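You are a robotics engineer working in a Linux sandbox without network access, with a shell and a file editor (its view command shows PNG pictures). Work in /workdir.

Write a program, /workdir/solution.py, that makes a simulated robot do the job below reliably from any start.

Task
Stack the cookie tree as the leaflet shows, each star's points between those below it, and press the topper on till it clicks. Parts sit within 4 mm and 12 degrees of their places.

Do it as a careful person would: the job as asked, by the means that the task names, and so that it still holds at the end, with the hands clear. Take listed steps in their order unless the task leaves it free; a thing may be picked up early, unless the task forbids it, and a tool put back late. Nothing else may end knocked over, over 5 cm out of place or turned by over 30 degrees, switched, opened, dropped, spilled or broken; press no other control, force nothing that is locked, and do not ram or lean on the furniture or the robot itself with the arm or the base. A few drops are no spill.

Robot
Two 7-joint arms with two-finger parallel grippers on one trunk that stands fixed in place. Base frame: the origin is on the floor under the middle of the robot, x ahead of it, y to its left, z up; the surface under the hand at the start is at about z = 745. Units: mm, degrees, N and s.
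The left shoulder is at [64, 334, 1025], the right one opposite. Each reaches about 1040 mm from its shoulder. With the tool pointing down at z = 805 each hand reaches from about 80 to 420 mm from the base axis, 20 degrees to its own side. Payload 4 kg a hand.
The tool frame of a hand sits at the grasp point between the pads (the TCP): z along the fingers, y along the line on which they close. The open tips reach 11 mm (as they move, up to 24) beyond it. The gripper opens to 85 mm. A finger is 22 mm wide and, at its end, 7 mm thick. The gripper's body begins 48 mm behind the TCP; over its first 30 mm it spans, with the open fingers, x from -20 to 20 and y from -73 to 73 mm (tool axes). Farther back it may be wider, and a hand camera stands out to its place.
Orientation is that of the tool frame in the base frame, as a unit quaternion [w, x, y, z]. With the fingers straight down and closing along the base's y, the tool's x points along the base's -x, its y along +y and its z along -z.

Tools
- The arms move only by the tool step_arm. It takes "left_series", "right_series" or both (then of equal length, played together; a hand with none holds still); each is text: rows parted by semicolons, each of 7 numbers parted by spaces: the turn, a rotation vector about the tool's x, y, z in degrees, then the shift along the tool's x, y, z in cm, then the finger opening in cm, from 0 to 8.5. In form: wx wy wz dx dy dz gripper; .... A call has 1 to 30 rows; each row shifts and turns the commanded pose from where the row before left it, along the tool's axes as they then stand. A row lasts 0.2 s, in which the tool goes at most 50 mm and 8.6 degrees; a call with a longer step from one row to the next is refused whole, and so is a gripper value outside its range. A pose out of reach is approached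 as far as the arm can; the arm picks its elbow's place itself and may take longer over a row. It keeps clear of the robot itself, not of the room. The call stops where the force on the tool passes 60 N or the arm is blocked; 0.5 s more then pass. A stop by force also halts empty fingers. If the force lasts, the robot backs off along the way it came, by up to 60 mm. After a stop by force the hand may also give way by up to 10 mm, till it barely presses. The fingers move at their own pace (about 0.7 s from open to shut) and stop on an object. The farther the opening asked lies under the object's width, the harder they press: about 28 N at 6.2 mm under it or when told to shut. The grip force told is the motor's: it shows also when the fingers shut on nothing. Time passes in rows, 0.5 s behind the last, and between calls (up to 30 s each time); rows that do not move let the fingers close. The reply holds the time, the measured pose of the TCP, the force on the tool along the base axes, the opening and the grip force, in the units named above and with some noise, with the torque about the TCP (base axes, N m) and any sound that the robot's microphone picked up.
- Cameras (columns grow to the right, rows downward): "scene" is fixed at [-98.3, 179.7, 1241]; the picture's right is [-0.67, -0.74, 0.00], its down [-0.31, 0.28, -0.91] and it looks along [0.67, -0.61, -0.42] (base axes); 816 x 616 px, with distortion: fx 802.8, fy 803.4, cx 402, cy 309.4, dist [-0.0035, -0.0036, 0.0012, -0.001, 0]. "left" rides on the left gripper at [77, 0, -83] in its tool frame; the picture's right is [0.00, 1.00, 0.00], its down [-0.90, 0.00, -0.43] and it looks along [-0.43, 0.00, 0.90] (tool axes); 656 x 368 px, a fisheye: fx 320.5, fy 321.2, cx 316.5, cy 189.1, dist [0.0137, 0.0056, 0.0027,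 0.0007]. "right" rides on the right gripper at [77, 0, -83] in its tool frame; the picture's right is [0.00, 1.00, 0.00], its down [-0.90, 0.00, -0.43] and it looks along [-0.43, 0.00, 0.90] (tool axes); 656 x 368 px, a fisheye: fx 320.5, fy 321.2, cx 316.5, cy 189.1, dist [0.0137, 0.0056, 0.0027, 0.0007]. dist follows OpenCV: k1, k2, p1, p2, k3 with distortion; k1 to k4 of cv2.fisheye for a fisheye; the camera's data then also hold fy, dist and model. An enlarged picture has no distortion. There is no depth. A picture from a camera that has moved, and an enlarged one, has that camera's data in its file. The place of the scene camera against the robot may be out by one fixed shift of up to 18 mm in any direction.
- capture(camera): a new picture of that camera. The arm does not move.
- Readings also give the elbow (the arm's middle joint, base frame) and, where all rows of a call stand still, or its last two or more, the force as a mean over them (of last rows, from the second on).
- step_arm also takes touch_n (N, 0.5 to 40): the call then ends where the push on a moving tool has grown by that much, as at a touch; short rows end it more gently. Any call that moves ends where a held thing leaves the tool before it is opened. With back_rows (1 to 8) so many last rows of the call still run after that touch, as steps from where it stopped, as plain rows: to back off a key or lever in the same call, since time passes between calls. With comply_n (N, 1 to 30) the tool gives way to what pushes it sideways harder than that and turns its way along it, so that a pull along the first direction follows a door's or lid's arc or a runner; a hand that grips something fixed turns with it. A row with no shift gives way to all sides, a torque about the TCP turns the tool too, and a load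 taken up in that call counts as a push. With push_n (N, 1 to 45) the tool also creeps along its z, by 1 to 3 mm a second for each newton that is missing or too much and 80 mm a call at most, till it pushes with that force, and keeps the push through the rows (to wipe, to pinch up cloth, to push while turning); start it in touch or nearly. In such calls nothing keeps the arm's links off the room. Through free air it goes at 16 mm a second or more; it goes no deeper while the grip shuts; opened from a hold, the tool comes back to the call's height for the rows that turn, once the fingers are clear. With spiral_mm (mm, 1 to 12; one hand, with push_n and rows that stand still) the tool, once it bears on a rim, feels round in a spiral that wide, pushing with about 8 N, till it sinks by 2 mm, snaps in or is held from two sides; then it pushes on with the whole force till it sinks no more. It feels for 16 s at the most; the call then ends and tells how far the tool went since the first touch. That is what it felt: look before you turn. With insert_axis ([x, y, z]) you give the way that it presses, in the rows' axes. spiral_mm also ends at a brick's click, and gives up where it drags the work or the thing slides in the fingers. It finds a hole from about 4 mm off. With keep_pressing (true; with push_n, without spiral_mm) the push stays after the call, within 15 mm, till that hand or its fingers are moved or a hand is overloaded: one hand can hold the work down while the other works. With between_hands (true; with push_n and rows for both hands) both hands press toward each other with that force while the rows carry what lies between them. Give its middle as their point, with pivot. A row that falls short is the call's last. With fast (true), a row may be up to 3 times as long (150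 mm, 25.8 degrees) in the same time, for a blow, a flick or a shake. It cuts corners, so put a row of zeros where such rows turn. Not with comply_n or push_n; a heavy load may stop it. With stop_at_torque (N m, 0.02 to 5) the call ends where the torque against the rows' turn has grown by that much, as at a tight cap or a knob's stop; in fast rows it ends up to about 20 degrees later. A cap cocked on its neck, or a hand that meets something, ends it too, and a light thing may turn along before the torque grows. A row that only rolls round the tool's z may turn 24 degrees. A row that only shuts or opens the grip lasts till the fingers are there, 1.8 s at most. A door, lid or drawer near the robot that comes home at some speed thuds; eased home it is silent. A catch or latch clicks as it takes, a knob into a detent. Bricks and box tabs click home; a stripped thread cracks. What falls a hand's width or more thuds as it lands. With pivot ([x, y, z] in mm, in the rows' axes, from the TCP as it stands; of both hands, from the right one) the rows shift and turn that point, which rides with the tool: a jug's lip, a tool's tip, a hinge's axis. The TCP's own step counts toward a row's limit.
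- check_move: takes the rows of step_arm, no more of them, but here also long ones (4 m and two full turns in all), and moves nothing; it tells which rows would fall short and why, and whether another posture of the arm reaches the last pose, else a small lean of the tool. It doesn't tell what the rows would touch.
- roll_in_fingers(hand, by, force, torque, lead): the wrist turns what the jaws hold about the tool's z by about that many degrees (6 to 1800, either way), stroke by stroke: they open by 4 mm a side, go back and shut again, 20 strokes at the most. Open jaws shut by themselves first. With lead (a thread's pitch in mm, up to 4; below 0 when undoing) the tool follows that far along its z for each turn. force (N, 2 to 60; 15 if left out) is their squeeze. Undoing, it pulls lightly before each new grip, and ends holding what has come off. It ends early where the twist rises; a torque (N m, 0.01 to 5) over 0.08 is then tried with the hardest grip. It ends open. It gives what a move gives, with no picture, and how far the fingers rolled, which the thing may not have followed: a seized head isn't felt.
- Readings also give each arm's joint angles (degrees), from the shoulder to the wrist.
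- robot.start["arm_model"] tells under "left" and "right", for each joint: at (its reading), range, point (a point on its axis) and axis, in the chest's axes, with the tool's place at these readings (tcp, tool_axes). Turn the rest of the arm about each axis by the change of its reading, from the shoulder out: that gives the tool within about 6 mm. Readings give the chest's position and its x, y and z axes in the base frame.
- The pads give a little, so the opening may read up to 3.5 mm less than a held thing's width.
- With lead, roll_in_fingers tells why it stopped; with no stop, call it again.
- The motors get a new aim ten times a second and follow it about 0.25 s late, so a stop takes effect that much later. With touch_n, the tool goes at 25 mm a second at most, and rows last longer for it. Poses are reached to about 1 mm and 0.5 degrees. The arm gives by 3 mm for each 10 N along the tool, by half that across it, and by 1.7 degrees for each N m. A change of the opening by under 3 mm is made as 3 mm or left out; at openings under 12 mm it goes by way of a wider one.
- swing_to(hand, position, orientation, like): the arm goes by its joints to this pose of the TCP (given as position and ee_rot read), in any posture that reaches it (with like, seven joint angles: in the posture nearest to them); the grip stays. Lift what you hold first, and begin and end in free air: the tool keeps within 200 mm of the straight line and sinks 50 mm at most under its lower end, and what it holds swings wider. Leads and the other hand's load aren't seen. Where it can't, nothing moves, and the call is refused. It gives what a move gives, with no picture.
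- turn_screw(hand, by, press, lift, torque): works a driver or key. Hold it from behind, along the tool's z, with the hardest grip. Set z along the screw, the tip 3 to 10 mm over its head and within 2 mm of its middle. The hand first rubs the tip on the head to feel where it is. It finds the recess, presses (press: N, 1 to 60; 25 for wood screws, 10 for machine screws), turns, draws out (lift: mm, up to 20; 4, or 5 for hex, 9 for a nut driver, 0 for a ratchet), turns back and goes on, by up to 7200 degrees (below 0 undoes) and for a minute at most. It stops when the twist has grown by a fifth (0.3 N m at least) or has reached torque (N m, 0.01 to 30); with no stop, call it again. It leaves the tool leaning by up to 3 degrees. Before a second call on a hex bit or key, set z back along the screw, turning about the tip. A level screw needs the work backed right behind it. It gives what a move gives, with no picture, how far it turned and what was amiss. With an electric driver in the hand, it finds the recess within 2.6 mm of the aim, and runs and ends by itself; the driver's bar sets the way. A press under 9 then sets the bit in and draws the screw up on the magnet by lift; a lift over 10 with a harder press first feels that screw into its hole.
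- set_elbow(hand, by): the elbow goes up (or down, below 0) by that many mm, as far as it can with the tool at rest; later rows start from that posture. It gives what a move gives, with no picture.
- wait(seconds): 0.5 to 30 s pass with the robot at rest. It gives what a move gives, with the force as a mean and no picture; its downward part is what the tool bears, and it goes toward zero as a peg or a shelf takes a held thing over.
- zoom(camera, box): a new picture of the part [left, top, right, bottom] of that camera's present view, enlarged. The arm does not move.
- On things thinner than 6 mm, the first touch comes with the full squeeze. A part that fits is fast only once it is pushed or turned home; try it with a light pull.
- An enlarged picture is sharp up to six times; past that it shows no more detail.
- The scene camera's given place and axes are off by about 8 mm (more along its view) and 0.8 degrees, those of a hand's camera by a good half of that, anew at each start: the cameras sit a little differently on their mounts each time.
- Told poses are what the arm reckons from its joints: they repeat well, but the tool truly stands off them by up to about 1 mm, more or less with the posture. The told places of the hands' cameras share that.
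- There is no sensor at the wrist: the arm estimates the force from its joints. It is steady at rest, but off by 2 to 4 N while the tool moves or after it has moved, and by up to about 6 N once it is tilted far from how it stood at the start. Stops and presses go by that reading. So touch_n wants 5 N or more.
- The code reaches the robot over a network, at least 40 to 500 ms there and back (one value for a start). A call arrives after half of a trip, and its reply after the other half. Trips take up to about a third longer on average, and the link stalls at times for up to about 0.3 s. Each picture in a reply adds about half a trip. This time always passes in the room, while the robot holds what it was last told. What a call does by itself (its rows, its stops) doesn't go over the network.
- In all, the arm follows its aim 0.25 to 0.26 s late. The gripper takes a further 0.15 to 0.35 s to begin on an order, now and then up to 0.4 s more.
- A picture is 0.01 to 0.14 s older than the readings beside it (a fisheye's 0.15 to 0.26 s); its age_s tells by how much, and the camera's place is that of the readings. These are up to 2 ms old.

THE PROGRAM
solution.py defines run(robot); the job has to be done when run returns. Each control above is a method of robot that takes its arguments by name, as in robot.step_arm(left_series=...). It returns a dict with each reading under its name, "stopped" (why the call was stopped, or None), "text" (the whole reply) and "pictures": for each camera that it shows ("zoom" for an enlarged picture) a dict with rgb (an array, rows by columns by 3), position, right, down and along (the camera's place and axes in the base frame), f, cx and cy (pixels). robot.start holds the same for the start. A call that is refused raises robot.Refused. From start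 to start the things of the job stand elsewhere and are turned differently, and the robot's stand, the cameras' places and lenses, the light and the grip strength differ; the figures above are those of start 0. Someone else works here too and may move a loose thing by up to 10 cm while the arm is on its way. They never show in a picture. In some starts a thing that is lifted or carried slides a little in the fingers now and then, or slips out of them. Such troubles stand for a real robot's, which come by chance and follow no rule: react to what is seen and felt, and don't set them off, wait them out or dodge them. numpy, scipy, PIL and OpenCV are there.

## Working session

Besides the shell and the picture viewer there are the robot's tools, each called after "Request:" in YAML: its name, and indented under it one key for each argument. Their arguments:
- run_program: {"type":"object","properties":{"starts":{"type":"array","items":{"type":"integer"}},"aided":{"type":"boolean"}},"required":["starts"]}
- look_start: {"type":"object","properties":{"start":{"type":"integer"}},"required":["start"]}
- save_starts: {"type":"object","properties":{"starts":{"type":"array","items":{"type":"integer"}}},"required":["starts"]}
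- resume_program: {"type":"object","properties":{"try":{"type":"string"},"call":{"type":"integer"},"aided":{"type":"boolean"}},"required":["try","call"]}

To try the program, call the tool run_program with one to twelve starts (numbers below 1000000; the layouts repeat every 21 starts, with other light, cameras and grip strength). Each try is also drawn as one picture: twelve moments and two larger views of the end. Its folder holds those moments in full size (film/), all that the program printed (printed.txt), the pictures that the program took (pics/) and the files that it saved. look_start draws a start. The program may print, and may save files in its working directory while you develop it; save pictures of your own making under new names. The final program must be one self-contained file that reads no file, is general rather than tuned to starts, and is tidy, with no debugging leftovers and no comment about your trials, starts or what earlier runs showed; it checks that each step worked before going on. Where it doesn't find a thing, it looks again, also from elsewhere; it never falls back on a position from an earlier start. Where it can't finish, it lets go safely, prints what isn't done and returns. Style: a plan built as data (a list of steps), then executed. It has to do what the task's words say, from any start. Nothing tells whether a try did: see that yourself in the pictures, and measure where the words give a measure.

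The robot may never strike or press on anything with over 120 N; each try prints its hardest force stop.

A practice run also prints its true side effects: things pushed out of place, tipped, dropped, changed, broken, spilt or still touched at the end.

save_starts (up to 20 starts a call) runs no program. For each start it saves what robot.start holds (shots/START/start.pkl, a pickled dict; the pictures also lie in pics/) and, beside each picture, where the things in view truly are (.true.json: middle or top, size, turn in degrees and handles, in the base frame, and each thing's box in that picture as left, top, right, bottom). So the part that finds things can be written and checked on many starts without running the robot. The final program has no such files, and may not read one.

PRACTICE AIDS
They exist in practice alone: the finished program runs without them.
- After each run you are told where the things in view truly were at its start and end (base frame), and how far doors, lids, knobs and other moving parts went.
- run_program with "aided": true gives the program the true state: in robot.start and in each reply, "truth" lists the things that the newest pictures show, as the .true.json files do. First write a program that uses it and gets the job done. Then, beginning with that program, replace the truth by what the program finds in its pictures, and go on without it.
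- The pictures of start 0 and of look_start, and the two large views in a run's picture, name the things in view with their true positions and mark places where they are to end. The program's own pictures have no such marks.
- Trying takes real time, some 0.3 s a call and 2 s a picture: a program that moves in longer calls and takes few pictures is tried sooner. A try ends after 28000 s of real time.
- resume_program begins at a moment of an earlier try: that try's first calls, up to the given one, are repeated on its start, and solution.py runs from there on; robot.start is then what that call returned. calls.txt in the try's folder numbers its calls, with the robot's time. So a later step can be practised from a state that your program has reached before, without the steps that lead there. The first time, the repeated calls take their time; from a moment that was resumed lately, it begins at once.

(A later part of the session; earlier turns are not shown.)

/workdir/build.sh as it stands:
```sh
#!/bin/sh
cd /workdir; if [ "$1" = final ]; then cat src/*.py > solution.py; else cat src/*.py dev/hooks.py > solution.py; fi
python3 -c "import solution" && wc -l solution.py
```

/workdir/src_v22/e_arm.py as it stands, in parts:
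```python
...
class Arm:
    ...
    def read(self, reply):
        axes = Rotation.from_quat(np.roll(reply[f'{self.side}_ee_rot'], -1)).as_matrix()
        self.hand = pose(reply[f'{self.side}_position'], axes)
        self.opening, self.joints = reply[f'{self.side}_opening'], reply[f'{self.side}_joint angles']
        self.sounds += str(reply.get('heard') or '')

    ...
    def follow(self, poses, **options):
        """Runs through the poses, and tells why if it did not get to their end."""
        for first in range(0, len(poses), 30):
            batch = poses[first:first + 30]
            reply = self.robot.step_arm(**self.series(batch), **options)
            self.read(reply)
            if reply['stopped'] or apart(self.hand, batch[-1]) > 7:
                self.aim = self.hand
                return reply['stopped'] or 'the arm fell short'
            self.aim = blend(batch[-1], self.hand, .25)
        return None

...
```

```bash
cd /workdir && for d in $(ls -d runs/0* | awk -F_ '!s[$1]++'); do echo -n "$d: "; grep -h -m2 -o 'width, [0-9.]*, 0)\]\|SQUEEZE[A-Z_, ]* = .*\|squeeze=[0-9.]*' $d/solution.py | tr '\n' ' '; echo; done; cat dev/exp_slip.py | head -60
```

```text
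runs/003_start0: 
runs/004_start0: 
runs/005_start0: 
runs/006_start0: 
runs/007_start0: 
runs/008_start1: 
runs/009_start0: 
runs/010_start0: 
runs/011_start12: 
runs/012_start2: 
runs/013_start2: 
runs/014_start0: width, 7, 0)] 
runs/015_start0: width, 7, 0)] 
runs/016_start42: width, 7, 0)] 
runs/017_start51: width, 7, 0)] 
runs/018_start56: width, 7, 0)] 
runs/019_start42: width, 7, 0)] 
runs/020_start0: width, 7, 0)] 
runs/021_start0: width, 7, 0)] 
runs/022_start77: width, 7, 0)] 
runs/023_start43: width, 7, 0)] 
runs/024_start19: 
runs/025_start46: width, 7, 0)] 
runs/026_start100: width, 7, 0)] 
runs/027_start109: width, 7, 0)] 
runs/028_start110: width, 7, 0)] 
runs/029_start126: width, 7, 0)] 
runs/030_start147: width, 7, 0)] 
runs/031_start149: width, 7, 0)] 
def run(robot):
    np.set_printoptions(precision=1, suppress=True, linewidth=200)
    job=Job(robot); arm=job.arm; f=open('log.txt','w')
    job.park_left_arm()
    def truth(name,near):
        T=[t for t in robot.capture(camera='right')['truth'] if name in t['name']]
        return min(T,key=lambda t:length(np.array(t['centre'])-near)) if T else None
    T0=robot.start['truth']
    mint=min([t for t in T0 if 'mint' in t['name'] and t['tilt']<3],key=lambda t:length(np.array(t['centre'])-[560,-450,751]))
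    st=[t for t in T0 if 'marble' in t['name']][0]['centre']
    job.scene.tip=np.array([st[0],st[1],919.]); job.scene.leaflet=pose((1100,0,745))
    items=[('tiny',STARS[5],12),('mint',MINT,10),('medium',STARS[3],8)]
    for name,kind,n in items:
        t=mint if name=='mint' else [t for t in T0 if name in t['name']][0]
        home=np.array(t['centre'],float); grip=kind.grips[0]; first=True
        for k in range(n):
            c=np.array(t['centre'],float)
            if kind is MINT: fr=upright(c,bearing(c-np.array(st))+180 if length((c-st)[:2])<170 else 30); fr=upright(c,bearing(np.array(st)-c) if length((c-st)[:2])<170 else 30)
            else: fr=upright(c-UP*5,t['yaw']+60*round((-15-t['yaw'])/60))
            hand=fr@grip.hand; arm.grip=grip.width+15
            if first: job.travel(shifted(hand,UP*50)); first=False
            else: arm.glide(shifted(hand,UP*20))
            arm.glide(hand,stride=10); arm.set_grip(grip.width-grip.squeeze); op=arm.opening
            up=shifted(hand,UP*45); side=shifted(up,-hand[:3,1]*30); arm.sounds=''
            stop=arm.follow(way(hand,up,stride=10)+way(up,side,stride=8)+way(side,up,stride=8)+way(up,side,stride=8)+way(side,up,stride=8)+[up])
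            t2=truth(name,c+UP*45)
            print(name,k,'op',op,arm.opening,'stop',stop and stop[:60],arm.sounds,'moved',t2 and np.array(t2['centre'])-c-(arm.hand-hand)[:3,3],t2 and (t2['tilt'],t2['yaw']-t['yaw']),file=f,flush=True)
            if not stop: arm.follow(way(arm.aim,shifted(hand,UP*.5),stride=10))
            arm.set_grip(grip.width+15); arm.glide(shifted(arm.aim,UP*25))
            t=truth(name,c)
            if t is None or t['tilt']>5: print('lost',t,file=f,flush=True); breakgrep: runs/024_start19/solution.py: No such file or directory
```

```bash
cd /workdir && python3 - <<'E'
import glob,re
for f in sorted(glob.glob('runs/029*/log.txt')+glob.glob('runs/03*/log.txt')):
    L=open(f).read().split('\n'); kind=None; out={}
    for i,l in enumerate(L):
        m=re.search(r'\] grasps (\w+)',l)
        if m: kind=m.group(1)
        if '] gauge' in l and kind not in out:
            m=re.search(r'op ([\d.]+) ([\d.]+)',L[i-1]); g=re.search(r'gauge \d+ [\d.]+ \[(.*?)\]',l).group(1).split()
            g=[float(x) for x in g]
            out[kind]=(float(m.group(1)),float(m.group(2)),round((g[0]**2+g[1]**2)**.5,1))
    W=dict(giant=65.1,large=57.6,broad=50.1,medium=42.6,small=35.1,tiny=28.6)
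    o=out.get('mint'); k=o[1]/(o[0]-17)
    print(f[5:17],f'k {k:.1f}',' '.join(f"{n[0]}:{W[n]-out[n][0]:.1f}/{out[n][1]:.0f}N/{out[n][2]}%" for n in W if n in out))
E
```

```text
029_start126 k 3.8 g:1.5/18N/1.3% l:1.6/19N/1.6% b:1.3/21N/1.3% m:1.0/21N/1.3% s:1.1/21N/1.3% t:1.4/23N/2.4%
029_start128 k 4.6 g:2.0/19N/1.1% l:1.6/21N/1.3% b:2.1/19N/1.4% m:1.9/20N/1.6% s:1.5/20N/1.7% t:1.9/20N/2.6%
029_start129 k 2.7 g:1.4/16N/1.1% l:1.2/19N/1.2% b:1.3/18N/0.8% m:1.0/20N/1.1% s:1.1/21N/1.5% t:1.0/20N/1.9%
029_start132 k 3.7 g:1.6/16N/1.0% l:1.2/18N/1.9% b:1.4/17N/2.0% m:1.4/16N/1.4% s:0.7/18N/0.6% t:0.7/18N/1.0%
029_start137 k 5.0 g:2.7/20N/2.1% l:2.8/20N/3.0% b:1.3/24N/1.2% m:1.8/22N/2.4% s:1.5/22N/2.0% t:2.2/21N/3.7%
029_start138 k 4.7 g:1.5/20N/2.1% l:1.6/20N/1.4% b:2.1/20N/1.9% m:1.4/21N/1.9% s:1.9/19N/2.4% t:1.4/25N/2.7%
029_start139 k 3.7 g:1.5/14N/1.6% l:1.3/17N/1.6% b:1.3/17N/1.2% m:1.0/18N/1.2% s:0.8/18N/1.0% t:0.7/18N/1.3%
029_start140 k 2.4 g:1.1/12N/0.5% l:1.3/14N/1.0% b:0.8/14N/0.4% m:1.0/13N/0.8% s:0.7/15N/0.8% t:0.6/15N/0.8%
029_start142 k 3.8 g:1.5/18N/1.3% l:1.2/19N/1.4% b:1.7/19N/1.3% m:1.0/20N/1.3% s:1.5/20N/1.7% t:1.4/20N/2.7%
029_start146 k 3.8 g:1.4/20N/1.4% l:1.7/18N/2.4% b:1.2/21N/1.2% m:2.6/15N/3.1% s:1.0/26N/1.7% t:1.3/25N/2.5%
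030_start147 k 5.0 g:2.8/20N/2.0% l:1.6/23N/1.4% b:2.0/21N/1.5% m:1.7/22N/1.6% s:1.1/24N/1.7% t:2.2/19N/3.5%
030_start148 k 3.7 g:1.5/18N/1.6% l:1.2/18N/1.6% b:1.3/19N/1.3% m:1.0/18N/1.8% s:0.7/18N/1.4% t:1.0/18N/1.8%
030_start151 k 5.1 g:3.5/18N/2.9% l:2.7/20N/2.6% b:2.8/18N/2.8% m:3.4/19N/3.8% s:1.8/28N/2.3% t:2.3/23N/4.2%
030_start155 k 3.2 g:1.6/15N/0.8% l:1.3/15N/1.0% b:1.0/16N/0.6% m:1.0/15N/0.9% s:0.7/16N/1.0% t:0.5/16N/1.3%
030_start158 k 1.9 g:1.1/12N/0.7% l:1.3/13N/1.1% b:0.8/12N/0.5% m:1.0/13N/1.1% s:0.7/13N/0.9% t:0.6/13N/1.0%
030_start159 k 4.3 g:1.5/17N/0.8% l:1.2/17N/0.8% b:1.3/17N/0.5% m:1.0/20N/0.9% s:1.1/21N/0.6% t:1.0/23N/1.3%
030_start163 k 3.4 g:1.5/17N/1.0% l:1.2/17N/1.4% b:1.3/17N/1.0% m:1.0/17N/1.4% s:1.1/17N/1.3% t:1.0/17N/1.7%
030_start179 k 4.2 g:1.4/18N/1.3% l:1.7/18N/1.0% b:1.2/19N/0.8% m:1.5/21N/1.3% s:1.0/23N/0.9% t:1.3/21N/2.7%
030_start180 k 3.9 g:1.5/19N/1.3% l:1.6/20N/1.0% b:1.4/21N/1.5% m:0.9/22N/1.1% s:1.2/21N/0.9% t:0.9/23N/1.6%
030_start184 k 4.6 g:1.6/22N/0.9% l:1.6/22N/1.3% b:2.5/19N/2.0% m:1.4/22N/1.2% s:1.5/20N/1.6% t:2.2/22N/3.4%
031_start149 k 3.0 g:1.4/15N/1.0% l:1.1/15N/1.2% b:1.1/16N/0.7% m:0.8/16N/1.1% s:0.5/17N/0.7% t:0.5/17N/1.2%
031_start150 k 2.9 g:1.5/17N/1.3% l:1.6/20N/1.7% b:2.1/16N/1.4% m:1.0/23N/1.3% s:1.5/22N/1.5% t:1.4/21N/2.2%
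031_start152 k 5.9 g:1.9/24N/1.2% l:3.6/18N/3.6% b:2.4/24N/2.0% m:1.9/24N/2.1% s:2.3/25N/2.9% t:3.0/22N/5.1%
031_start153 k 4.6 g:2.5/21N/1.7% l:2.9/20N/3.9% b:2.8/17N/2.9% m:3.2/19N/3.7% s:2.5/21N/3.1% t:2.1/21N/3.6%
031_start154 k 3.3 g:1.9/16N/1.2% l:1.4/20N/1.3% b:1.3/21N/1.0% m:2.0/16N/2.3% s:1.6/24N/1.7% t:1.3/24N/2.2%
031_start156 k 5.3 g:2.8/20N/2.2% l:2.7/20N/2.5% b:1.8/23N/1.1% m:1.3/22N/1.5% s:1.9/20N/2.5% t:1.3/24N/2.5%
031_start157 k 4.8 g:1.8/20N/1.9% l:2.0/22N/1.5% b:1.5/23N/0.9% m:2.4/19N/2.2% s:1.5/21N/1.7% t:1.3/21N/2.6%
031_start160 k 4.9 g:1.5/20N/1.2% l:1.6/23N/1.1% b:1.3/22N/0.9% m:1.8/19N/1.2% s:1.0/24N/0.8% t:1.4/21N/2.0%
031_start161 k 3.7 g:1.5/20N/0.8% l:1.5/20N/1.6% b:1.3/23N/0.8% m:1.9/21N/1.8% s:1.0/23N/1.2% t:1.1/23N/1.6%
031_start162 k 3.0 g:1.5/15N/0.9% l:1.0/15N/1.3% b:1.0/16N/0.9% m:0.9/15N/1.3% s:0.8/17N/1.1% t:0.5/17N/1.3%
```

```bash
cd /workdir && python3 - <<'E'
import glob,re
rows=[]
for f in sorted(glob.glob('runs/01[5-9]*/log.txt')+glob.glob('runs/02*/log.txt')+glob.glob('runs/03*/log.txt')):
    L=open(f).read().split('\n'); kind=None; F=[]; ev=[]; n=0
    for i,l in enumerate(L):
        m=re.search(r'\] grasps (\w+)',l)
        if m: kind=m.group(1)
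        if '] gauge' in l:
            m=re.search(r'op ([\d.]+) ([\d.]+)',L[i-1]); n+=1
            if m and kind=='mint': F.append(float(m.group(2)))
        if 'CHANGE' in l: ev.append('c:'+kind[:3])
        if 'STOP' in l and 'left' in l.split('STOP')[1] and 'TROUBLE' not in l: ev.append('OUT:'+kind[:3])
    if F and n>8: rows.append((sorted(F)[len(F)//2],f[5:17],n,ev))
for r in sorted(rows): print(*r)
E
grep -h -o 'STOP.*' runs/0[23]*/log.txt | sed 's/[0-9]\+/N/g' | cut -c1-150 | sort | uniq -c | sort -rn | head
```

```text
14.5 030_start158 22 ['c:min', 'OUT:sma', 'OUT:top', 'OUT:top']
20.1 029_start140 17 ['c:min']
22.1 026_start106 20 ['OUT:med']
22.2 016_start42/ 17 []
22.2 031_start149 18 ['c:bro', 'c:bro']
22.3 029_start129 17 []
22.7 031_start162 17 ['OUT:tin', 'c:tin', 'c:tin', 'OUT:top']
22.8 023_start80/ 14 ['c:min', 'c:min']
23.6 025_start73/ 13 ['c:min']
24.5 025_start61/ 13 []
26.2 030_start155 21 ['OUT:min', 'c:med', 'c:min', 'OUT:tin', 'c:tin']
26.3 025_start50/ 15 ['c:gia', 'c:gia', 'OUT:tin']
27.0 025_start60/ 15 ['c:gia', 'OUT:gia', 'OUT:tin', 'OUT:top']
27.3 031_start154 14 ['c:min']
27.5 023_start43/ 12 ['c:med']
27.8 030_start148 24 ['OUT:gia', 'OUT:min', 'c:bro', 'c:bro', 'c:min', 'c:med', 'c:med', 'c:sma', 'OUT:sma', 'OUT:top']
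28.0 023_start47/ 13 ['c:min']
28.2 026_start100 23 ['c:min', 'c:min', 'c:min']
28.2 029_start146 17 []
29.4 030_start163 22 ['c:gia', 'c:gia', 'c:gia', 'c:lar', 'c:lar', 'c:min', 'c:min', 'c:min', 'c:min', 'c:tin']
30.0 029_start132 20 []
30.2 029_start139 17 ['c:gia', 'c:gia', 'c:gia', 'c:med', 'c:min']
30.2 031_start150 15 ['c:min']
30.3 027_start113 23 ['OUT:lar', 'OUT:bro', 'OUT:top', 'c:top']
30.3 030_start159 16 []
30.4 023_start52/ 14 ['c:med', 'c:min', 'OUT:min', 'c:min']
31.1 026_start105 16 []
31.3 030_start179 17 ['c:min']
33.0 022_start77/ 20 ['c:min', 'c:min', 'c:min']
33.3 029_start137 18 ['c:lar', 'c:lar', 'c:med', 'c:tin', 'c:min']
33.4 030_start180 19 ['c:gia', 'c:bro', 'c:min', 'c:top']
33.5 029_start126 19 ['c:gia', 'c:gia', 'c:gia', 'c:med']
33.5 029_start142 21 ['c:min']
34.0 018_start59/ 12 ['c:gia', 'c:bro', 'c:min', 'OUT:tin', 'OUT:tin']
35.0 029_start138 17 ['c:min', 'c:min']
35.6 031_start161 12 []
35.9 027_start114 20 ['c:sma', 'c:min']
36.2 025_start46/ 14 []
37.0 029_start128 17 []
37.6 025_start49/ 13 []
38.0 026_start101 20 ['c:gia', 'OUT:lar', 'c:bro', 'OUT:bro', 'c:min', 'c:med', 'c:min', 'OUT:tin']
38.0 030_start184 16 ['c:sma']
38.0 031_start153 16 ['c:gia', 'c:lar', 'c:lar', 'c:med', 'OUT:min', 'c:tin', 'OUT:min']
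38.9 031_start157 19 ['OUT:sma', 'OUT:min']
39.7 026_start104 19 ['c:lar', 'c:lar', 'c:lar', 'c:lar']
39.9 030_start147 18 ['c:gia', 'c:bro']
39.9 031_start156 18 ['c:min', 'c:min', 'OUT:bro', 'OUT:min', 'OUT:med', 'c:med', 'c:min', 'c:min', 'c:min', 'c:tin', 'c:tin', 'c:tin', 'OUT:tin']
40.1 030_start151 16 ['c:lar', 'c:tin', 'c:tin']
40.1 031_start160 18 ['OUT:med', 'c:sma', 'c:min', 'OUT:top']
43.7 031_start152 14 ['c:bro', 'c:med']
    139 STOP stopped in row N (right hand): the force on the tool changed by as much as was asked; the commanded pose now lies on the row's line, as far along
     36 STOP stopped in row N (right hand): the held thing left the tool; the commanded pose is now the measured one
```

```bash
cd /workdir && printf 'def run(robot):\n    robot.wait(seconds=1)\n' > solution.py
```

```text
(no output)
```

Request:
resume_program:
  try: "031_start152"
  call: 445
  aided: true

```text
start 152: the program ran to its end; ended at 648 s after 1 calls; force stops 0; side effects: st star5 broken; picture: runs/032_start152/film.png
truly, at the start (base frame, mm): marble cookie stand middle [623.0, -434.0, 832.0], turned -91.0 degrees; giant star cookie middle [532.0, -173.0, 766.0], turned -101.0 degrees; ring mint middle [375.0, -451.0, 751.0], turned 179.0 degrees; large star cookie middle [558.0, -686.0, 766.0], turned -77.0 degrees; ring mint middle [515.0, -490.0, 751.0], turned -6.0 degrees; broad star cookie middle [641.0, -250.0, 766.0], turned -75.0 degrees; ring mint middle [509.0, -29.0, 758.0], turned -17.0 degrees; medium star cookie middle [680.0, -631.0, 766.0], turned -51.0 degrees; ring mint middle [555.0, -565.0, 761.0], turned -149.0 degrees; small star cookie middle [656.0, -135.0, 766.0], turned -49.0 degrees; ring mint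 middle [754.0, -861.0, 751.0], turned -118.0 degrees; tiny star cookie middle [673.0, -746.0, 766.0], turned -25.0 degrees; ring mint middle [442.0, -831.0, 751.0], turned -110.0 degrees; gold sugar topper middle [518.0, -796.0, 781.0], turned -90.0 degrees; pale cooling board middle [585.0, -188.0, 753.0], turned -101.0 degrees; dark cooling board middle [613.0, -681.0, 753.0], turned -90.0 degrees
truly, at the end (base frame, mm): marble cookie stand middle [623.0, -434.0, 832.0], turned -91.0 degrees; giant star cookie middle [623.0, -433.0, 772.0], turned -131.0 degrees; ring mint middle [623.0, -433.0, 852.0], turned 154.0 degrees; large star cookie middle [624.0, -434.0, 795.0], turned -32.0 degrees; ring mint middle [624.0, -433.0, 829.0], turned -39.0 degrees; broad star cookie middle [623.0, -434.0, 818.0], turned 151.0 degrees; ring mint middle [509.0, -29.0, 758.0], turned -18.0 degrees; medium star cookie middle [623.0, -434.0, 841.0], turned -59.0 degrees; ring mint middle [624.0, -434.0, 807.0], turned -140.0 degrees; small star cookie middle [623.0, -433.0, 864.0], turned -29.0 degrees; ring mint middle [623.0, -434.0, 875.0], turned -74.0 degrees; tiny star cookie middle [624.0, -434.0, 887.0], turned 1.0 degrees; ring mint middle [623.0, -433.0, 784.0], turned -87.0 degrees; gold sugar topper middle [518.0, -796.0, 781.0], turned -90.0 degrees; cookie tree leaflet middle [868.0, -455.0, 878.0], turned -90.0 degrees; dark cooling board middle [613.0, -681.0, 753.0], turned -90.0 degrees
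```

```bash
cd /workdir && ./build.sh
```

```text
1956 solution.py
```

```bash
cd /workdir && grep -h -A2 'held thing left' runs/03*/log.txt | grep -o 'op [0-9.]* [0-9.]*' | head -40 | tr '\n' ';'; echo; n=$(grep -n 'SET DOWN' runs/031_start161/log.txt | head -1 | cut -d: -f1); sed -n "$((n-22)),$((n+40))p" runs/031_start161/log.txt | sed 's/step_arm//' | cut -c1-250
```

```text
op 58.4 0.1;op 80.4 0.0;op 80.4 0.0;op 17.2 0.0;op 40.4 0.0;op 40.4 0.0;op 27.6 0.1;op 50.4 0.1;op 50.4 0.1;op 29.2 0.1;op 54.0 0.1;op 54.0 0.0;op 17.3 0.1;op 40.0 0.0;op 40.0 0.0;op 21.2 0.0;op 43.9 0.0;op 43.9 0.0;op 28.8 0.0;op 50.9 0.1;op 50.9 0.0;op 31.2 0.0;op 54.1 0.0;op 54.1 0.1;op 31.2 0.0;op 54.4 0.0;op 54.1 0.1;op 16.7 0.0;op 40.1 0.0;op 40.1 0.0;op 13.9 0.0;op 39.4 0.0;op 39.4 0.2;op 43.0 0.1;op 65.1 0.1;op 65.1 0.0;op 17.1 0.1;op 40.2 0.2;op 40.2 0.1;op 34.3 0.1;
[ 774.3 c461]   home_in [ 0.3 -0.3  0.3]
[ 776.2 c462]    .  6 {'touch_n': 6} [627.4, -485.2, 933.6] F [0.9, -0.2, 2.4] op 27.5 22.8 q [-15, 36, 16, 82, -33, 57, -105]  
[ 776.2 c463] hold 182 [0.79] local [ 0.  -0.  -0.1] tip [ -0.4   0.4 -12.8] y1.6 l0.4 | tiny star [649.0, -471.0, 912.0] y2.0 t0
[ 778.8 c464]    .  8 {'touch_n': 6} [628.1, -485.2, 909.1] F [0.9, -0.1, 3.5] op 27.5 22.4 q [-16, 37, 14, 84, -33, 53, -104]  
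[ 778.8 c465] hold 183 [0.72] local [ 0.1 -0.  -0.1] tip [ -0.    0.2 -37.2] y1.7 l0.4 | tiny star [649.0, -471.0, 887.0] y2.0 t0
[ 780.6 c466]    .  1  [628.1, -485.3, 909.1] F [0.7, -0.3, 2.8] op 43.1 0.2 q [-16, 37, 14, 84, -33, 53, -104]  
[ 782.3 c467]    .  5  [620.3, -489.8, 944.5] F [0.4, 0.1, -1.3] op 43.1 0.1 q [-16, 34, 15, 82, -32, 58, -105]  
[ 782.3 c468] SEATED tiny star 184 0.84 [ 0.6  0.9 -0.2] dyaw 0.0 | ring mint [649.0, -471.0, 875.0] y65.0 t0
[ 782.3 c468] ===== put on part 12, the mint (real 1544)
[ 782.3 c468] grasps mint 13 ('[733.6 -74.5 757.5] y88.8 l90.1', 'hand', '[729.1 -62.2 775.7] y88.8 l159.1', 'grip', 12, 'cost', 57.0)
[ 787.6 c470]    .  17  [756.1, -62.9, 862.8] F [0.3, -1.9, -1.3] op 40.5 0.0 q [32, 71, 21, 21, 0, 83, -120]  
[ 787.6 c471] follow_up [185] 0.90 [733.  -74.1 757.5] y88.9 l90.1 moved [-0.7  0.4  0. ] | ring mint [733.0, -75.0, 757.0] y179.0 t90
[ 789.6 c472]    .  3  [726.3, -61.5, 855.8] F [1.1, -1.6, 0.7] op 40.5 0.0 q [36, 65, 21, 38, 1, 74, -121]  
[ 793.4 c473]    .  9 {'touch_n': 6} [727.6, -62.1, 781.4] F [0.1, -0.9, 1.3] op 40.5 0.1 q [37, 69, 21, 41, 0, 66, -123]  
[ 793.4 c474] follow_up [185, 186] 0.90 [733.4 -74.8 756.7] y89.0 l90.1 moved [ 0.4 -0.7 -0.8] | ring mint [733.0, -75.0, 757.0] y179.0 t90
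[ 795.3 c475]    .  4 {'touch_n': 6} [727.6, -62.2, 775.2] F [0.4, -0.7, 2.0] op 40.5 0.0 q [37, 70, 21, 42, 0, 65, -123]  
[ 797.2 c476]    .  1  [727.4, -62.4, 776.4] F [-0.8, -1.4, 2.3] op 24.4 36.1 q [37, 70, 21, 42, 0, 66, -123]  
[ 797.2 c477] gauge 187 0.88 [0. 0. 0.] [-1.1 -0.1 -0.5] vs plan [-1.2  0.4  1.8]
[ 799.0 c478]    .  4  [727.5, -62.7, 794.7] F [0.4, -1.5, -0.2] op 24.4 35.8 q [37, 68, 21, 41, 0, 67, -122]  
[ 799.0 c479] hold 188 [0.86] local [ 0.1 -0.  -0.4] tip [  82.9  397.3 -144.6] y87.7 l90.1 | ring mint [732.0, -75.0, 775.0] y178.0 t90
[ 799.0 c479] TROUBLE the mint cannot go on the dowel as it is held pic 188 last fit (0.86, '[732.5 -74.7 774.2] y87.5 l90.1')
[ 803.7 c480]    .  17  [727.6, -62.3, 990.9] F [1.4, -0.6, 0.0] op 24.4 35.9 q [32, 66, 22, 7, 0, 101, -117]  
[ 803.7 c480] SET DOWN
[ 812.1 c482]    .  30  [427.0, -673.4, 973.3] F [0.0, -0.8, 2.0] op 24.4 35.7 q [-47, 46, 47, 106, 96, -102, -34]  
[ 813.6 c483]    .  4  [394.7, -739.2, 972.8] F [-0.7, -0.6, 0.9] op 24.4 35.9 q [-65, 54, 31, 82, 104, -108, -37]  
[ 821.0 c484]    .  10 {'touch_n': 8} [394.8, -739.7, 811.0] F [-2.0, -0.4, 3.0] op 24.4 36.0 q [-71, 69, 20, 80, 106, -97, -26]  
[ 823.5 c485]    .  9 {'touch_n': 6} [394.4, -740.1, 779.9] F [-1.5, -2.0, 2.7] op 24.4 35.4 q [-71, 73, 20, 78, 105, -96, -24]  
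[ 824.3 c486]    .  1 {'touch_n': 12} [394.5, -740.2, 780.2] F [-1.3, -2.1, 2.7] op 24.4 35.8 q [-71, 73, 20, 78, 105, -96, -24]  
[ 825.6 c487]    .  1  [394.5, -740.2, 780.2] F [-1.3, -2.0, 2.7] op 40.0 0.1 q [-71, 73, 20, 78, 105, -96, -24]  
[ 827.3 c488]    .  5  [374.5, -752.0, 800.9] F [-0.9, -0.3, 0.3] op 40.0 0.1 q [-73, 71, 20, 77, 106, -98, -25]  
[ 831.2 c489]    .  16  [373.2, -751.1, 983.5] F [-0.9, -1.9, -1.5] op 40.0 0.0 q [-74, 52, 19, 79, 111, -104, -40]  
[ 833.1 c490]    .  1  [373.2, -751.0, 983.1] F [-0.9, -1.9, -1.4] op 84.7 0.1 q [-74, 52, 19, 79, 111, -104, -40]  
[ 836.8 c491]    .  13  [670.4, -502.6, 978.3] F [0.5, -0.3, 1.9] op 84.7 0.0 q [-2, 52, 43, 44, 148, -92, -123]  
[ 838.7 c493]    .  5  [637.3, -440.6, 978.4] F [0.9, -1.1, 0.4] op 84.7 0.0 q [9, 45, 45, 60, 150, -85, -124]  
[ 838.7 c494]   locate Mint [189, 190] [0.34, 0.27, 0.26, 0.35, 0.4] [ 674.5 -460.1  930.6] y75.6 l82.7
[ 838.7 c494] inspect [ 649.5 -472.   892. ] None None
[ 844.9 c495]    .  29  [506.5, -457.1, 998.6] F [1.7, -0.4, 0.5] op 84.7 0.0 q [24, 70, 119, 87, 112, -117, -176]  
[ 844.9 c495] TROUBLE the arm fell short pic 190 last fit (0.4, '[ 674.5 -460.1  930.6] y75.6 l82.7')
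[ 845.8 c496]    .  1  [505.7, -457.0, 998.6] F [2.0, -0.5, 0.3] op 84.7 0.0 q [24, 69, 118, 87, 112, -118, -175]  
[ 846.7 c497]    .  1  [505.7, -457.0, 998.5] F [2.2, -0.5, 0.1] op 84.7 0.0 q [24, 69, 118, 87, 112, -118, -175]  
[ 848.0 c498]    .  13  [505.5, -457.1, 997.5] F [1.8, -0.5, 0.4] op 84.7 0.0 q [24, 69, 118, 88, 112, -117, -175]  
[ 848.0 c498] TROUBLE the arm fell short pic 190 last fit (0.4, '[ 674.5 -460.1  930.6] y75.6 l82.7')
[ 848.9 c499]    .  1  [505.5, -457.2, 997.6] F [1.9, -0.5, 0.4] op 84.7 0.0 q [24, 69, 118, 88, 112, -117, -175]  
[ 849.8 c500]    .  1  [505.5, -457.2, 997.6] F [2.0, -0.5, 0.4] op 84.7 0.0 q [24, 69, 118, 88, 112, -117, -175]  
[ 851.1 c501]    .  13  [504.8, -457.4, 997.5] F [2.5, -0.3, 0.4] op 84.7 0.1 q [24, 69, 118, 88, 112, -117, -176]  
[ 851.1 c501] TROUBLE the arm fell short pic 190 last fit (0.4, '[ 674.5 -460.1  930.6] y75.6 l82.7')
[ 852.0 c502]    .  1  [504.9, -457.4, 997.5] F [2.5, -0.2, 0.3] op 84.7 0.2 q [24, 69, 118, 88, 112, -117, -176]  
[ 852.9 c503]    .  1  [504.9, -457.4, 997.5] F [2.5, -0.2, 0.4] op 84.7 0.3 q [24, 69, 118, 88, 112, -117, -176]  
[ 854.4 c504]    .  13  [504.2, -458.5, 996.9] F [1.8, 0.1, -0.3] op 84.7 0.1 q [24, 70, 119, 88, 112, -117, -176]  
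[ 854.4 c504] TROUBLE the arm fell short pic 190 last fit (0.4, '[ 674.5 -460.1  930.6] y75.6 l82.7')
[ 855.2 c505]    .  1  [504.6, -458.3, 996.5] F [1.7, 0.2, -0.3] op 84.7 0.1 q [24, 70, 119, 88, 112, -117, -176]  
[ 856.1 c506]    .  1  [504.6, -458.3, 996.6] F [1.7, 0.1, -0.2] op 84.7 0.0 q [24, 70, 119, 88, 112, -117, -176]  
[ 857.5 c507]    .  13  [503.7, -458.8, 996.0] F [2.1, 0.0, 0.0] op 84.7 0.0 q [24, 70, 119, 88, 112, -117, -175]  
[ 857.5 c507] TROUBLE the arm fell short pic 190 last fit (0.4, '[ 674.5 -460.1  930.6] y75.6 l82.7')
[ 858.3 c508]    .  1  [503.8, -458.8, 996.4] F [2.0, -0.2, -0.1] op 84.7 0.0 q [24, 70, 119, 88, 112, -117, -176]  
[ 859.2 c509]    .  1  [503.8, -458.8, 996.3] F [2.1, -0.3, -0.1] op 84.7 0.1 q [24, 70, 119, 88, 112, -117, -176]  
[ 860.6 c510]    .  13  [503.3, -458.8, 995.2] F [1.8, 0.0, 0.3] op 84.7 0.1 q [23, 70, 120, 89, 111, -118, -175]  
[ 860.6 c510] TROUBLE the arm fell short pic 190 last fit (0.4, '[ 674.5 -460.1  930.6] y75.6 l82.7')
[ 861.5 c511]    .  1  [503.4, -458.9, 995.3] F [2.0, 0.0, 0.4] op 84.7 0.1 q [23, 70, 119, 89, 111, -118, -175]  
[ 862.3 c512]    .  1  [503.4, -458.9, 995.3] F [1.8, 0.0, 0.3] op 84.7 0.2 q [23, 70, 119, 89, 111, -118, -175]  
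[ 863.6 c513]    .  13  [503.4, -459.0, 995.3] F [2.0, 0.0, 0.2] op 84.7 0.1 q [23, 70, 119, 89, 111, -118, -175]  
[ 863.6 c513] TROUBLE the arm fell short pic 190 last fit (0.4, '[ 674.5 -460.1  930.6] y75.6 l82.7')
[ 864.5 c514]    .  1  [503.4, -458.9, 995.3] F [1.9, -0.1, 0.2] op 84.7 0.0 q [23, 70, 119, 89, 111, -118, -175]  
```

```bash
cd /workdir && python3 - <<'E'
import glob,re
rows=[]
for f in sorted(glob.glob('runs/02*/log.txt')+glob.glob('runs/03*/log.txt')):
    t=open(f).read()
    c=re.findall(r'calibration \(array\(\[(.*?)\]\), array\(\[(.*?)\]',t)
    if not c: continue
    s=re.findall(r'\] stand ([\d.]+)',t); l=re.findall(r'\] leaflet ([\d.]+)',t)
    n=t.count('calibration None')
    z=[float(x) for x in c[0][0].split(',')]
    rows.append((z[2],f[5:17],z[:2],c[0][1],'stand',s[0],s[n+1],'leaflet',l[0],l[n+1],n))
for r in sorted(rows): print(*r)
E
cat dev/lib2.py; grep -n 'stand\|leaflet\|locate\|calibr' runs/031_start149/log.txt | head -40 | cut -c1-170
```

```text
-12.8 025_start46/ [4.7, 5.1]  0.5, -0.1,  0.5 stand 0.56 0.63 leaflet 0.38 0.53 0
-9.2 025_start61/ [1.8, 8.2] -0.1, -0.3,  0.5 stand 0.39 0.57 leaflet 0.57 0.81 0
-8.8 026_start107 [-0.0, 4.5]  0. ,  0.6, -0.5 stand 0.36 0.53 leaflet 0.68 0.50 2
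-6.8 031_start161 [-2.4, 3.2] 0.4, 0.2, 0.2 stand 0.34 0.67 leaflet 0.69 0.55 0
-6.5 027_start111 [0.4, 4.6] 0.4, 0.3, 0.  stand 0.61 0.65 leaflet 0.53 0.76 0
-5.7 030_start147 [-0.1, 1.3] -0. ,  0.1, -0.3 stand 0.47 0.51 leaflet 0.47 0.86 0
-4.9 031_start152 [1.8, -1.4] -0.2,  0.2,  0.6 stand 0.76 0.69 leaflet 0.61 0.66 0
-4.7 027_start112 [-0.4, 2.2]  0. , -0.3, -0.1 stand 0.45 0.76 leaflet 0.69 0.75 0
-4.4 030_start179 [0.0, 3.6]  0.3, -0.2, -0.1 stand 0.56 0.71 leaflet 0.59 0.86 0
-4.3 021_start0/l [2.0, 3.9] -0. , -0.1, -0.2 stand 0.69 0.60 leaflet 0.87 0.67 0
-3.6 029_start142 [3.2, -3.8] -0.4,  0.1, -0.1 stand 0.66 0.66 leaflet 0.64 0.58 0
-3.5 027_start115 [1.0, 0.1]  0.2, -0. ,  0.1 stand 0.38 0.65 leaflet 0.75 0.80 0
-3.0 026_start100 [-2.2, -0.1] -0.4, -0.3, -0.2 stand 0.43 0.69 leaflet 0.57 0.83 0
-2.4 030_start158 [2.7, 3.1]  0. , -0.6,  0.1 stand 0.51 0.57 leaflet 0.73 0.77 0
-1.7 025_start73/ [5.2, -0.1] -0.3, -0. ,  0.3 stand 0.61 0.66 leaflet 0.60 0.74 0
-1.5 031_start157 [3.6, -1.6]  0.1,  0.4, -0.6 stand 0.50 0.68 leaflet 0.65 0.64 0
-1.2 029_start126 [-0.8, -0.4] -0.1, -0.3, -0.9 stand 0.57 0.70 leaflet 0.57 0.74 0
-1.0 023_start80/ [1.4, -1.2]  0.3, -0. ,  0.1 stand 0.43 0.43 leaflet 0.82 0.85 0
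-0.8 027_start116 [-3.4, 1.7]  0.2, -0.3,  0.3 stand 0.66 0.69 leaflet 0.91 0.81 0
-0.6 030_start163 [-6.1, -3.9] -0.3,  0.2, -0.6 stand 0.34 0.46 leaflet 0.48 0.61 0
-0.5 031_start154 [0.3, 3.0]  0.3, -0. ,  0.3 stand 0.41 0.56 leaflet 0.71 0.68 0
-0.3 031_start153 [-4.0, -1.4] -0. ,  0.3, -0.2 stand 0.73 0.66 leaflet 0.79 0.67 0
0.2 022_start77/ [2.7, -7.4] -0.4,  0.1, -0.3 stand 0.46 0.63 leaflet 0.59 0.67 0
0.2 026_start105 [6.0, -4.8]  0.1, -0.6,  0.4 stand 0.58 0.70 leaflet 0.49 0.72 0
0.4 027_start109 [0.1, 3.5]  0.5,  0.3, -0.6 stand 0.32 0.68 leaflet 0.50 0.74 0
0.7 030_start148 [2.2, 0.3] -0.7, -0.2, -0.4 stand 0.40 0.38 leaflet 0.82 0.71 0
0.7 031_start156 [3.2, 2.8] -0.2,  0. , -0.5 stand 0.30 0.46 leaflet 0.61 0.74 0
0.8 029_start140 [1.9, -1.1] -0.1, -0.2,  0.3 stand 0.62 0.51 leaflet 0.61 0.71 0
1.0 025_start60/ [-3.6, 2.7]  0. ,  0. , -0.1 stand 0.67 0.69 leaflet 0.59 0.67 0
1.0 026_start106 [-1.8, -0.2]  0.2, -0.5, -0.2 stand 0.72 0.33 leaflet 0.67 0.71 0
1.1 020_start0/l [0.9, 2.1] 0.2, 0.2, 0.  stand 0.73 0.75 leaflet 0.86 0.84 0
1.1 029_start146 [3.5, 5.6]  0.3,  0.3, -0.1 stand 0.58 0.43 leaflet 0.77 0.85 0
1.4 029_start137 [0.3, -2.5] -0.6,  0.3, -0.5 stand 0.53 0.64 leaflet 0.62 0.64 0
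1.7 030_start159 [1.5, 2.3]  0.4,  0. , -0.3 stand 0.74 0.77 leaflet 0.72 0.73 0
1.8 029_start132 [-6.2, 2.6]  0.1, -0.3, -0.  stand 0.64 0.61 leaflet 0.55 0.88 0
3.1 026_start103 [2.6, -1.0]  0.2, -0. , -0.8 stand 0.54 0.76 leaflet 0.52 0.77 0
3.2 030_start180 [1.7, 5.1]  0.1, -0.4, -0.2 stand 0.67 0.67 leaflet 0.75 0.85 0
4.1 026_start104 [2.0, 3.1] -0.1,  0.3,  0.1 stand 0.68 0.67 leaflet 0.70 0.79 0
4.2 029_start129 [-0.2, -1.1]  0.5, -0.5,  0.3 stand 0.60 0.68 leaflet 0.50 0.76 0
5.0 029_start139 [-1.0, -3.9]  0. ,  0.3, -0.1 stand 0.56 0.69 leaflet 0.71 0.81 0
5.2 023_start52/ [2.5, -3.0] -0.2, -0.1,  0.3 stand 0.71 0.75 leaflet 0.55 0.85 0
5.2 025_start50/ [2.3, -2.9]  0. ,  0. , -0.3 stand 0.66 0.69 leaflet 0.45 0.64 0
5.3 023_start43/ [-1.0, -1.7]  0. , -0.1,  0.2 stand 0.59 0.58 leaflet 0.48 0.69 0
5.4 023_start47/ [-1.7, -3.0] 0.3, 0.2, 0.6 stand 0.50 0.65 leaflet 0.43 0.84 0
6.2 031_start162 [0.8, 4.4]  0.1, -0.2,  0.  stand 0.56 0.60 leaflet 0.66 0.82 0
6.5 026_start101 [0.8, -2.8]  0.2, -0.6,  0.2 stand 0.29 0.42 leaflet 0.71 0.80 0
7.0 020_start6/l [1.5, 2.8] -0.1, -0.2, -0.  stand 0.59 0.51 leaflet 0.58 0.79 0
7.3 031_start150 [-5.3, 5.5] -0.3,  0.5,  0.3 stand 0.60 0.59 leaflet 0.51 0.80 0
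7.3 031_start160 [1.5, -2.4] -0.3, -0.2, -0.2 stand 0.54 0.62 leaflet 0.69 0.82 0
7.4 029_start138 [3.1, 0.4]  0.1, -0.1, -0.1 stand 0.52 0.59 leaflet 0.72 0.78 0
7.7 027_start113 [-2.5, -2.5]  0.4, -0.8, -0.4 stand 0.66 0.66 leaflet 0.33 0.72 0
7.9 027_start110 [-4.3, 2.7] 0.4, 0.1, 0.3 stand 0.62 0.74 leaflet 0.63 0.85 0
9.5 030_start155 [0.8, -1.9] -0.1, -0.2,  0.1 stand 0.43 0.73 leaflet 0.51 0.72 0
9.6 030_start184 [-1.7, 2.3] -0. , -0.2, -0.3 stand 0.46 0.59 leaflet 0.43 0.76 0
11.7 027_start114 [-2.8, -0.9]  0.3, -0.4, -0.  stand 0.47 0.69 leaflet 0.49 0.75 0
11.7 030_start151 [4.2, 1.9] -0.2,  0.2, -0.2 stand 0.59 0.72 leaflet 0.52 0.75 0
12.3 025_start49/ [1.5, -2.4] -0.6, -0.2,  0.  stand 0.44 0.57 leaflet 0.50 0.73 0
12.9 026_start108 [1.4, 3.1] 0.3, 0.5, 0.1 stand 0.53 0.69 leaflet 0.54 0.84 0
13.0 029_start128 [1.0, -2.0]  0.7, -0.1, -0.3 stand 0.40 0.63 leaflet 0.58 0.78 0
21.8 031_start149 [-2.9, 1.2]  0.2,  0.1, -0.3 stand 0.34 0.57 leaflet 0.30 0.54 6
exec(open('/workdir/dev/lib.py').read())
class Run:
    def __init__(s,d):
        s.d=d; s.rec={r[0]:r for r in pickle.load(open(d+'/views.pkl','rb'))}; s.files=[f for f in sorted(glob.glob(d+'/pics/*.png'),key=lambda f:int(f.split('/')[-1].split('_')[0])) if '/000_' not in f]
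        s.log=open(d+'/log.txt').read().splitlines()
    def view(s,i):
        _,hand,C,op,T=s.rec[i]; c=loadpic(s.files[i-1]); v=View(c,told(c),C,hand,op); v.index=i; v.truth=T; return v
5:[   4.1 c1] ===== calibrate the camera (real 4)
12:[  21.3 c13] stand 0.34 [ 578.6 -419.6  918.8] y0.0 l0.0
13:[  21.3 c13] leaflet 0.30 [ 781.  -349.7  747. ] y-1.1 l28.2
24:[  56.2 c28]   locate Icing [7] [0.06, 0.29, 0.19, 0.18] [ 571.7 -193.1  766.2] y30.0 l4.2
25:[  56.2 c28]   locate Icing [7] [0.19, 0.88, 0.35, 0.33] [ 568.1 -197.3  780. ] y29.7 l0.7
26:[  56.2 c28]   locate Icing [8] [0.35, 0.39, 0.32, 0.29] [ 573.3 -192.1  770. ] y30.8 l4.8
27:[  56.2 c28]   locate Icing [9] [0.3, 0.81, 0.29, 0.25] [ 567.7 -196.9  780. ] y29.7 l0.4
28:[  56.2 c28]   locate Icing [10] [0.31, 0.38, 0.3, 0.29] [ 569.6 -194.5  774.4] y30.7 l9.0
29:[  56.2 c28]   locate Icing [11] [0.29, 0.27, 0.29, 0.31] [ 576.3 -188.6  753.8] y29.2 l2.7
30:[  56.2 c28]   locate Icing [12] [0.28, 0.42, 0.32, 0.3] [ 581.1 -186.9  775.5] y30.6 l6.0
31:[  56.2 c28] calibration None
44:[  90.7 c47] stand 0.29 [ 579.  -425.5  919. ] y0.0 l0.0
45:[  90.7 c47] leaflet 0.35 [ 794.1 -375.9  747.1] y-0.9 l28.0
56:[ 128.0 c62]   locate Icing [21] [0.09, 0.18, 0.17, 0.17] [ 572.  -193.3  766.6] y29.6 l1.5
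57:[ 128.0 c62]   locate Icing [21] [0.26, 0.89, 0.36, 0.33] [ 568.1 -197.   779.9] y29.7 l0.6
58:[ 128.0 c62]   locate Icing [22] [0.27, 0.39, 0.31, 0.33] [ 573.5 -192.3  770. ] y30.6 l5.0
59:[ 128.0 c62]   locate Icing [23] [0.37, 0.83, 0.32, 0.27] [ 567.5 -196.2  779.6] y29.9 l0.1
60:[ 128.0 c62]   locate Icing [24] [0.32, 0.38, 0.34, 0.3] [ 570.3 -194.3  772.9] y30.5 l10.9
61:[ 128.0 c62]   locate Icing [25] [0.3, 0.49, 0.29, 0.31] [ 580.9 -196.9  777.3] y29.3 l4.5
62:[ 128.0 c62]   locate Icing [26] [0.35, 0.91, 0.32, 0.3] [ 583.7 -184.5  780. ] y29.6 l0.4
63:[ 128.0 c62] calibration None
76:[ 162.7 c81] stand 0.54 [ 574.5 -423.5  919.1] y0.0 l0.0
77:[ 162.7 c81] leaflet 0.42 [ 782.6 -370.1  747. ] y-1.6 l28.1
88:[ 200.5 c96]   locate Icing [35] [0.07, 0.03, 0.18, 0.18] [ 572.  -191.1  759.5] y24.0 l3.0
89:[ 200.5 c96]   locate Icing [35] [0.18, 0.16, 0.16, 0.18] [ 571.8 -191.   759.9] y24.4 l1.8
90:[ 200.5 c96]   locate Icing [36] [0.15, 0.14, 0.17, 0.11] [ 576.1 -195.6  766.1] y24.0 l2.2
91:[ 200.5 c96]   locate Icing [37] [0.16, 0.17, 0.17, 0.13] [ 563.5 -180.8  756. ] y23.7 l2.1
92:[ 200.5 c96]   locate Icing [38] [0.17, 0.19, 0.16, 0.11] [ 568.1 -195.3  764.8] y23.2 l4.1
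93:[ 200.5 c96]   locate Icing [39] [0.18, 0.21, 0.17, 0.1] [ 578.1 -196.1  765.7] y24.4 l2.4
94:[ 200.5 c96]   locate Icing [40] [0.18, 0.2, 0.17, 0.11] [ 580.9 -187.1  765.2] y24.3 l3.1
95:[ 200.5 c96] calibration None
108:[ 235.4 c115] stand 0.31 [ 573.8 -427.1  919.1] y0.0 l0.0
109:[ 235.4 c115] leaflet 0.33 [ 780.3 -349.   747.1] y-1.5 l28.1
120:[ 273.4 c130]   locate Icing [49] [0.07, 0.23, 0.19, 0.2] [ 570.2 -192.2  769.5] y31.6 l4.3
121:[ 273.4 c130]   locate Icing [49] [0.19, 0.89, 0.3, 0.33] [ 567.8 -197.1  780. ] y29.7 l0.6
122:[ 273.4 c130]   locate Icing [50] [0.3, 0.47, 0.16, 0.28] [ 568.  -197.6  780. ] y29.7 l0.2
123:[ 273.4 c130]   locate Icing [51] [0.26, 0.87, 0.3, 0.19] [ 567.9 -197.5  779.7] y29.7 l0.3
124:[ 273.4 c130]   locate Icing [52] [0.29, 0.35, 0.3, 0.18] [ 570.5 -195.2  772.7] y32.0 l11.6
125:[ 273.4 c130]   locate Icing [53] [0.26, 0.17, 0.23, 0.3] [ 577.8 -188.4  754.3] y31.3 l2.7
126:[ 273.4 c130]   locate Icing [54] [0.35, 0.89, 0.25, 0.29] [ 583.7 -184.5  780. ] y29.7 l0.4
```

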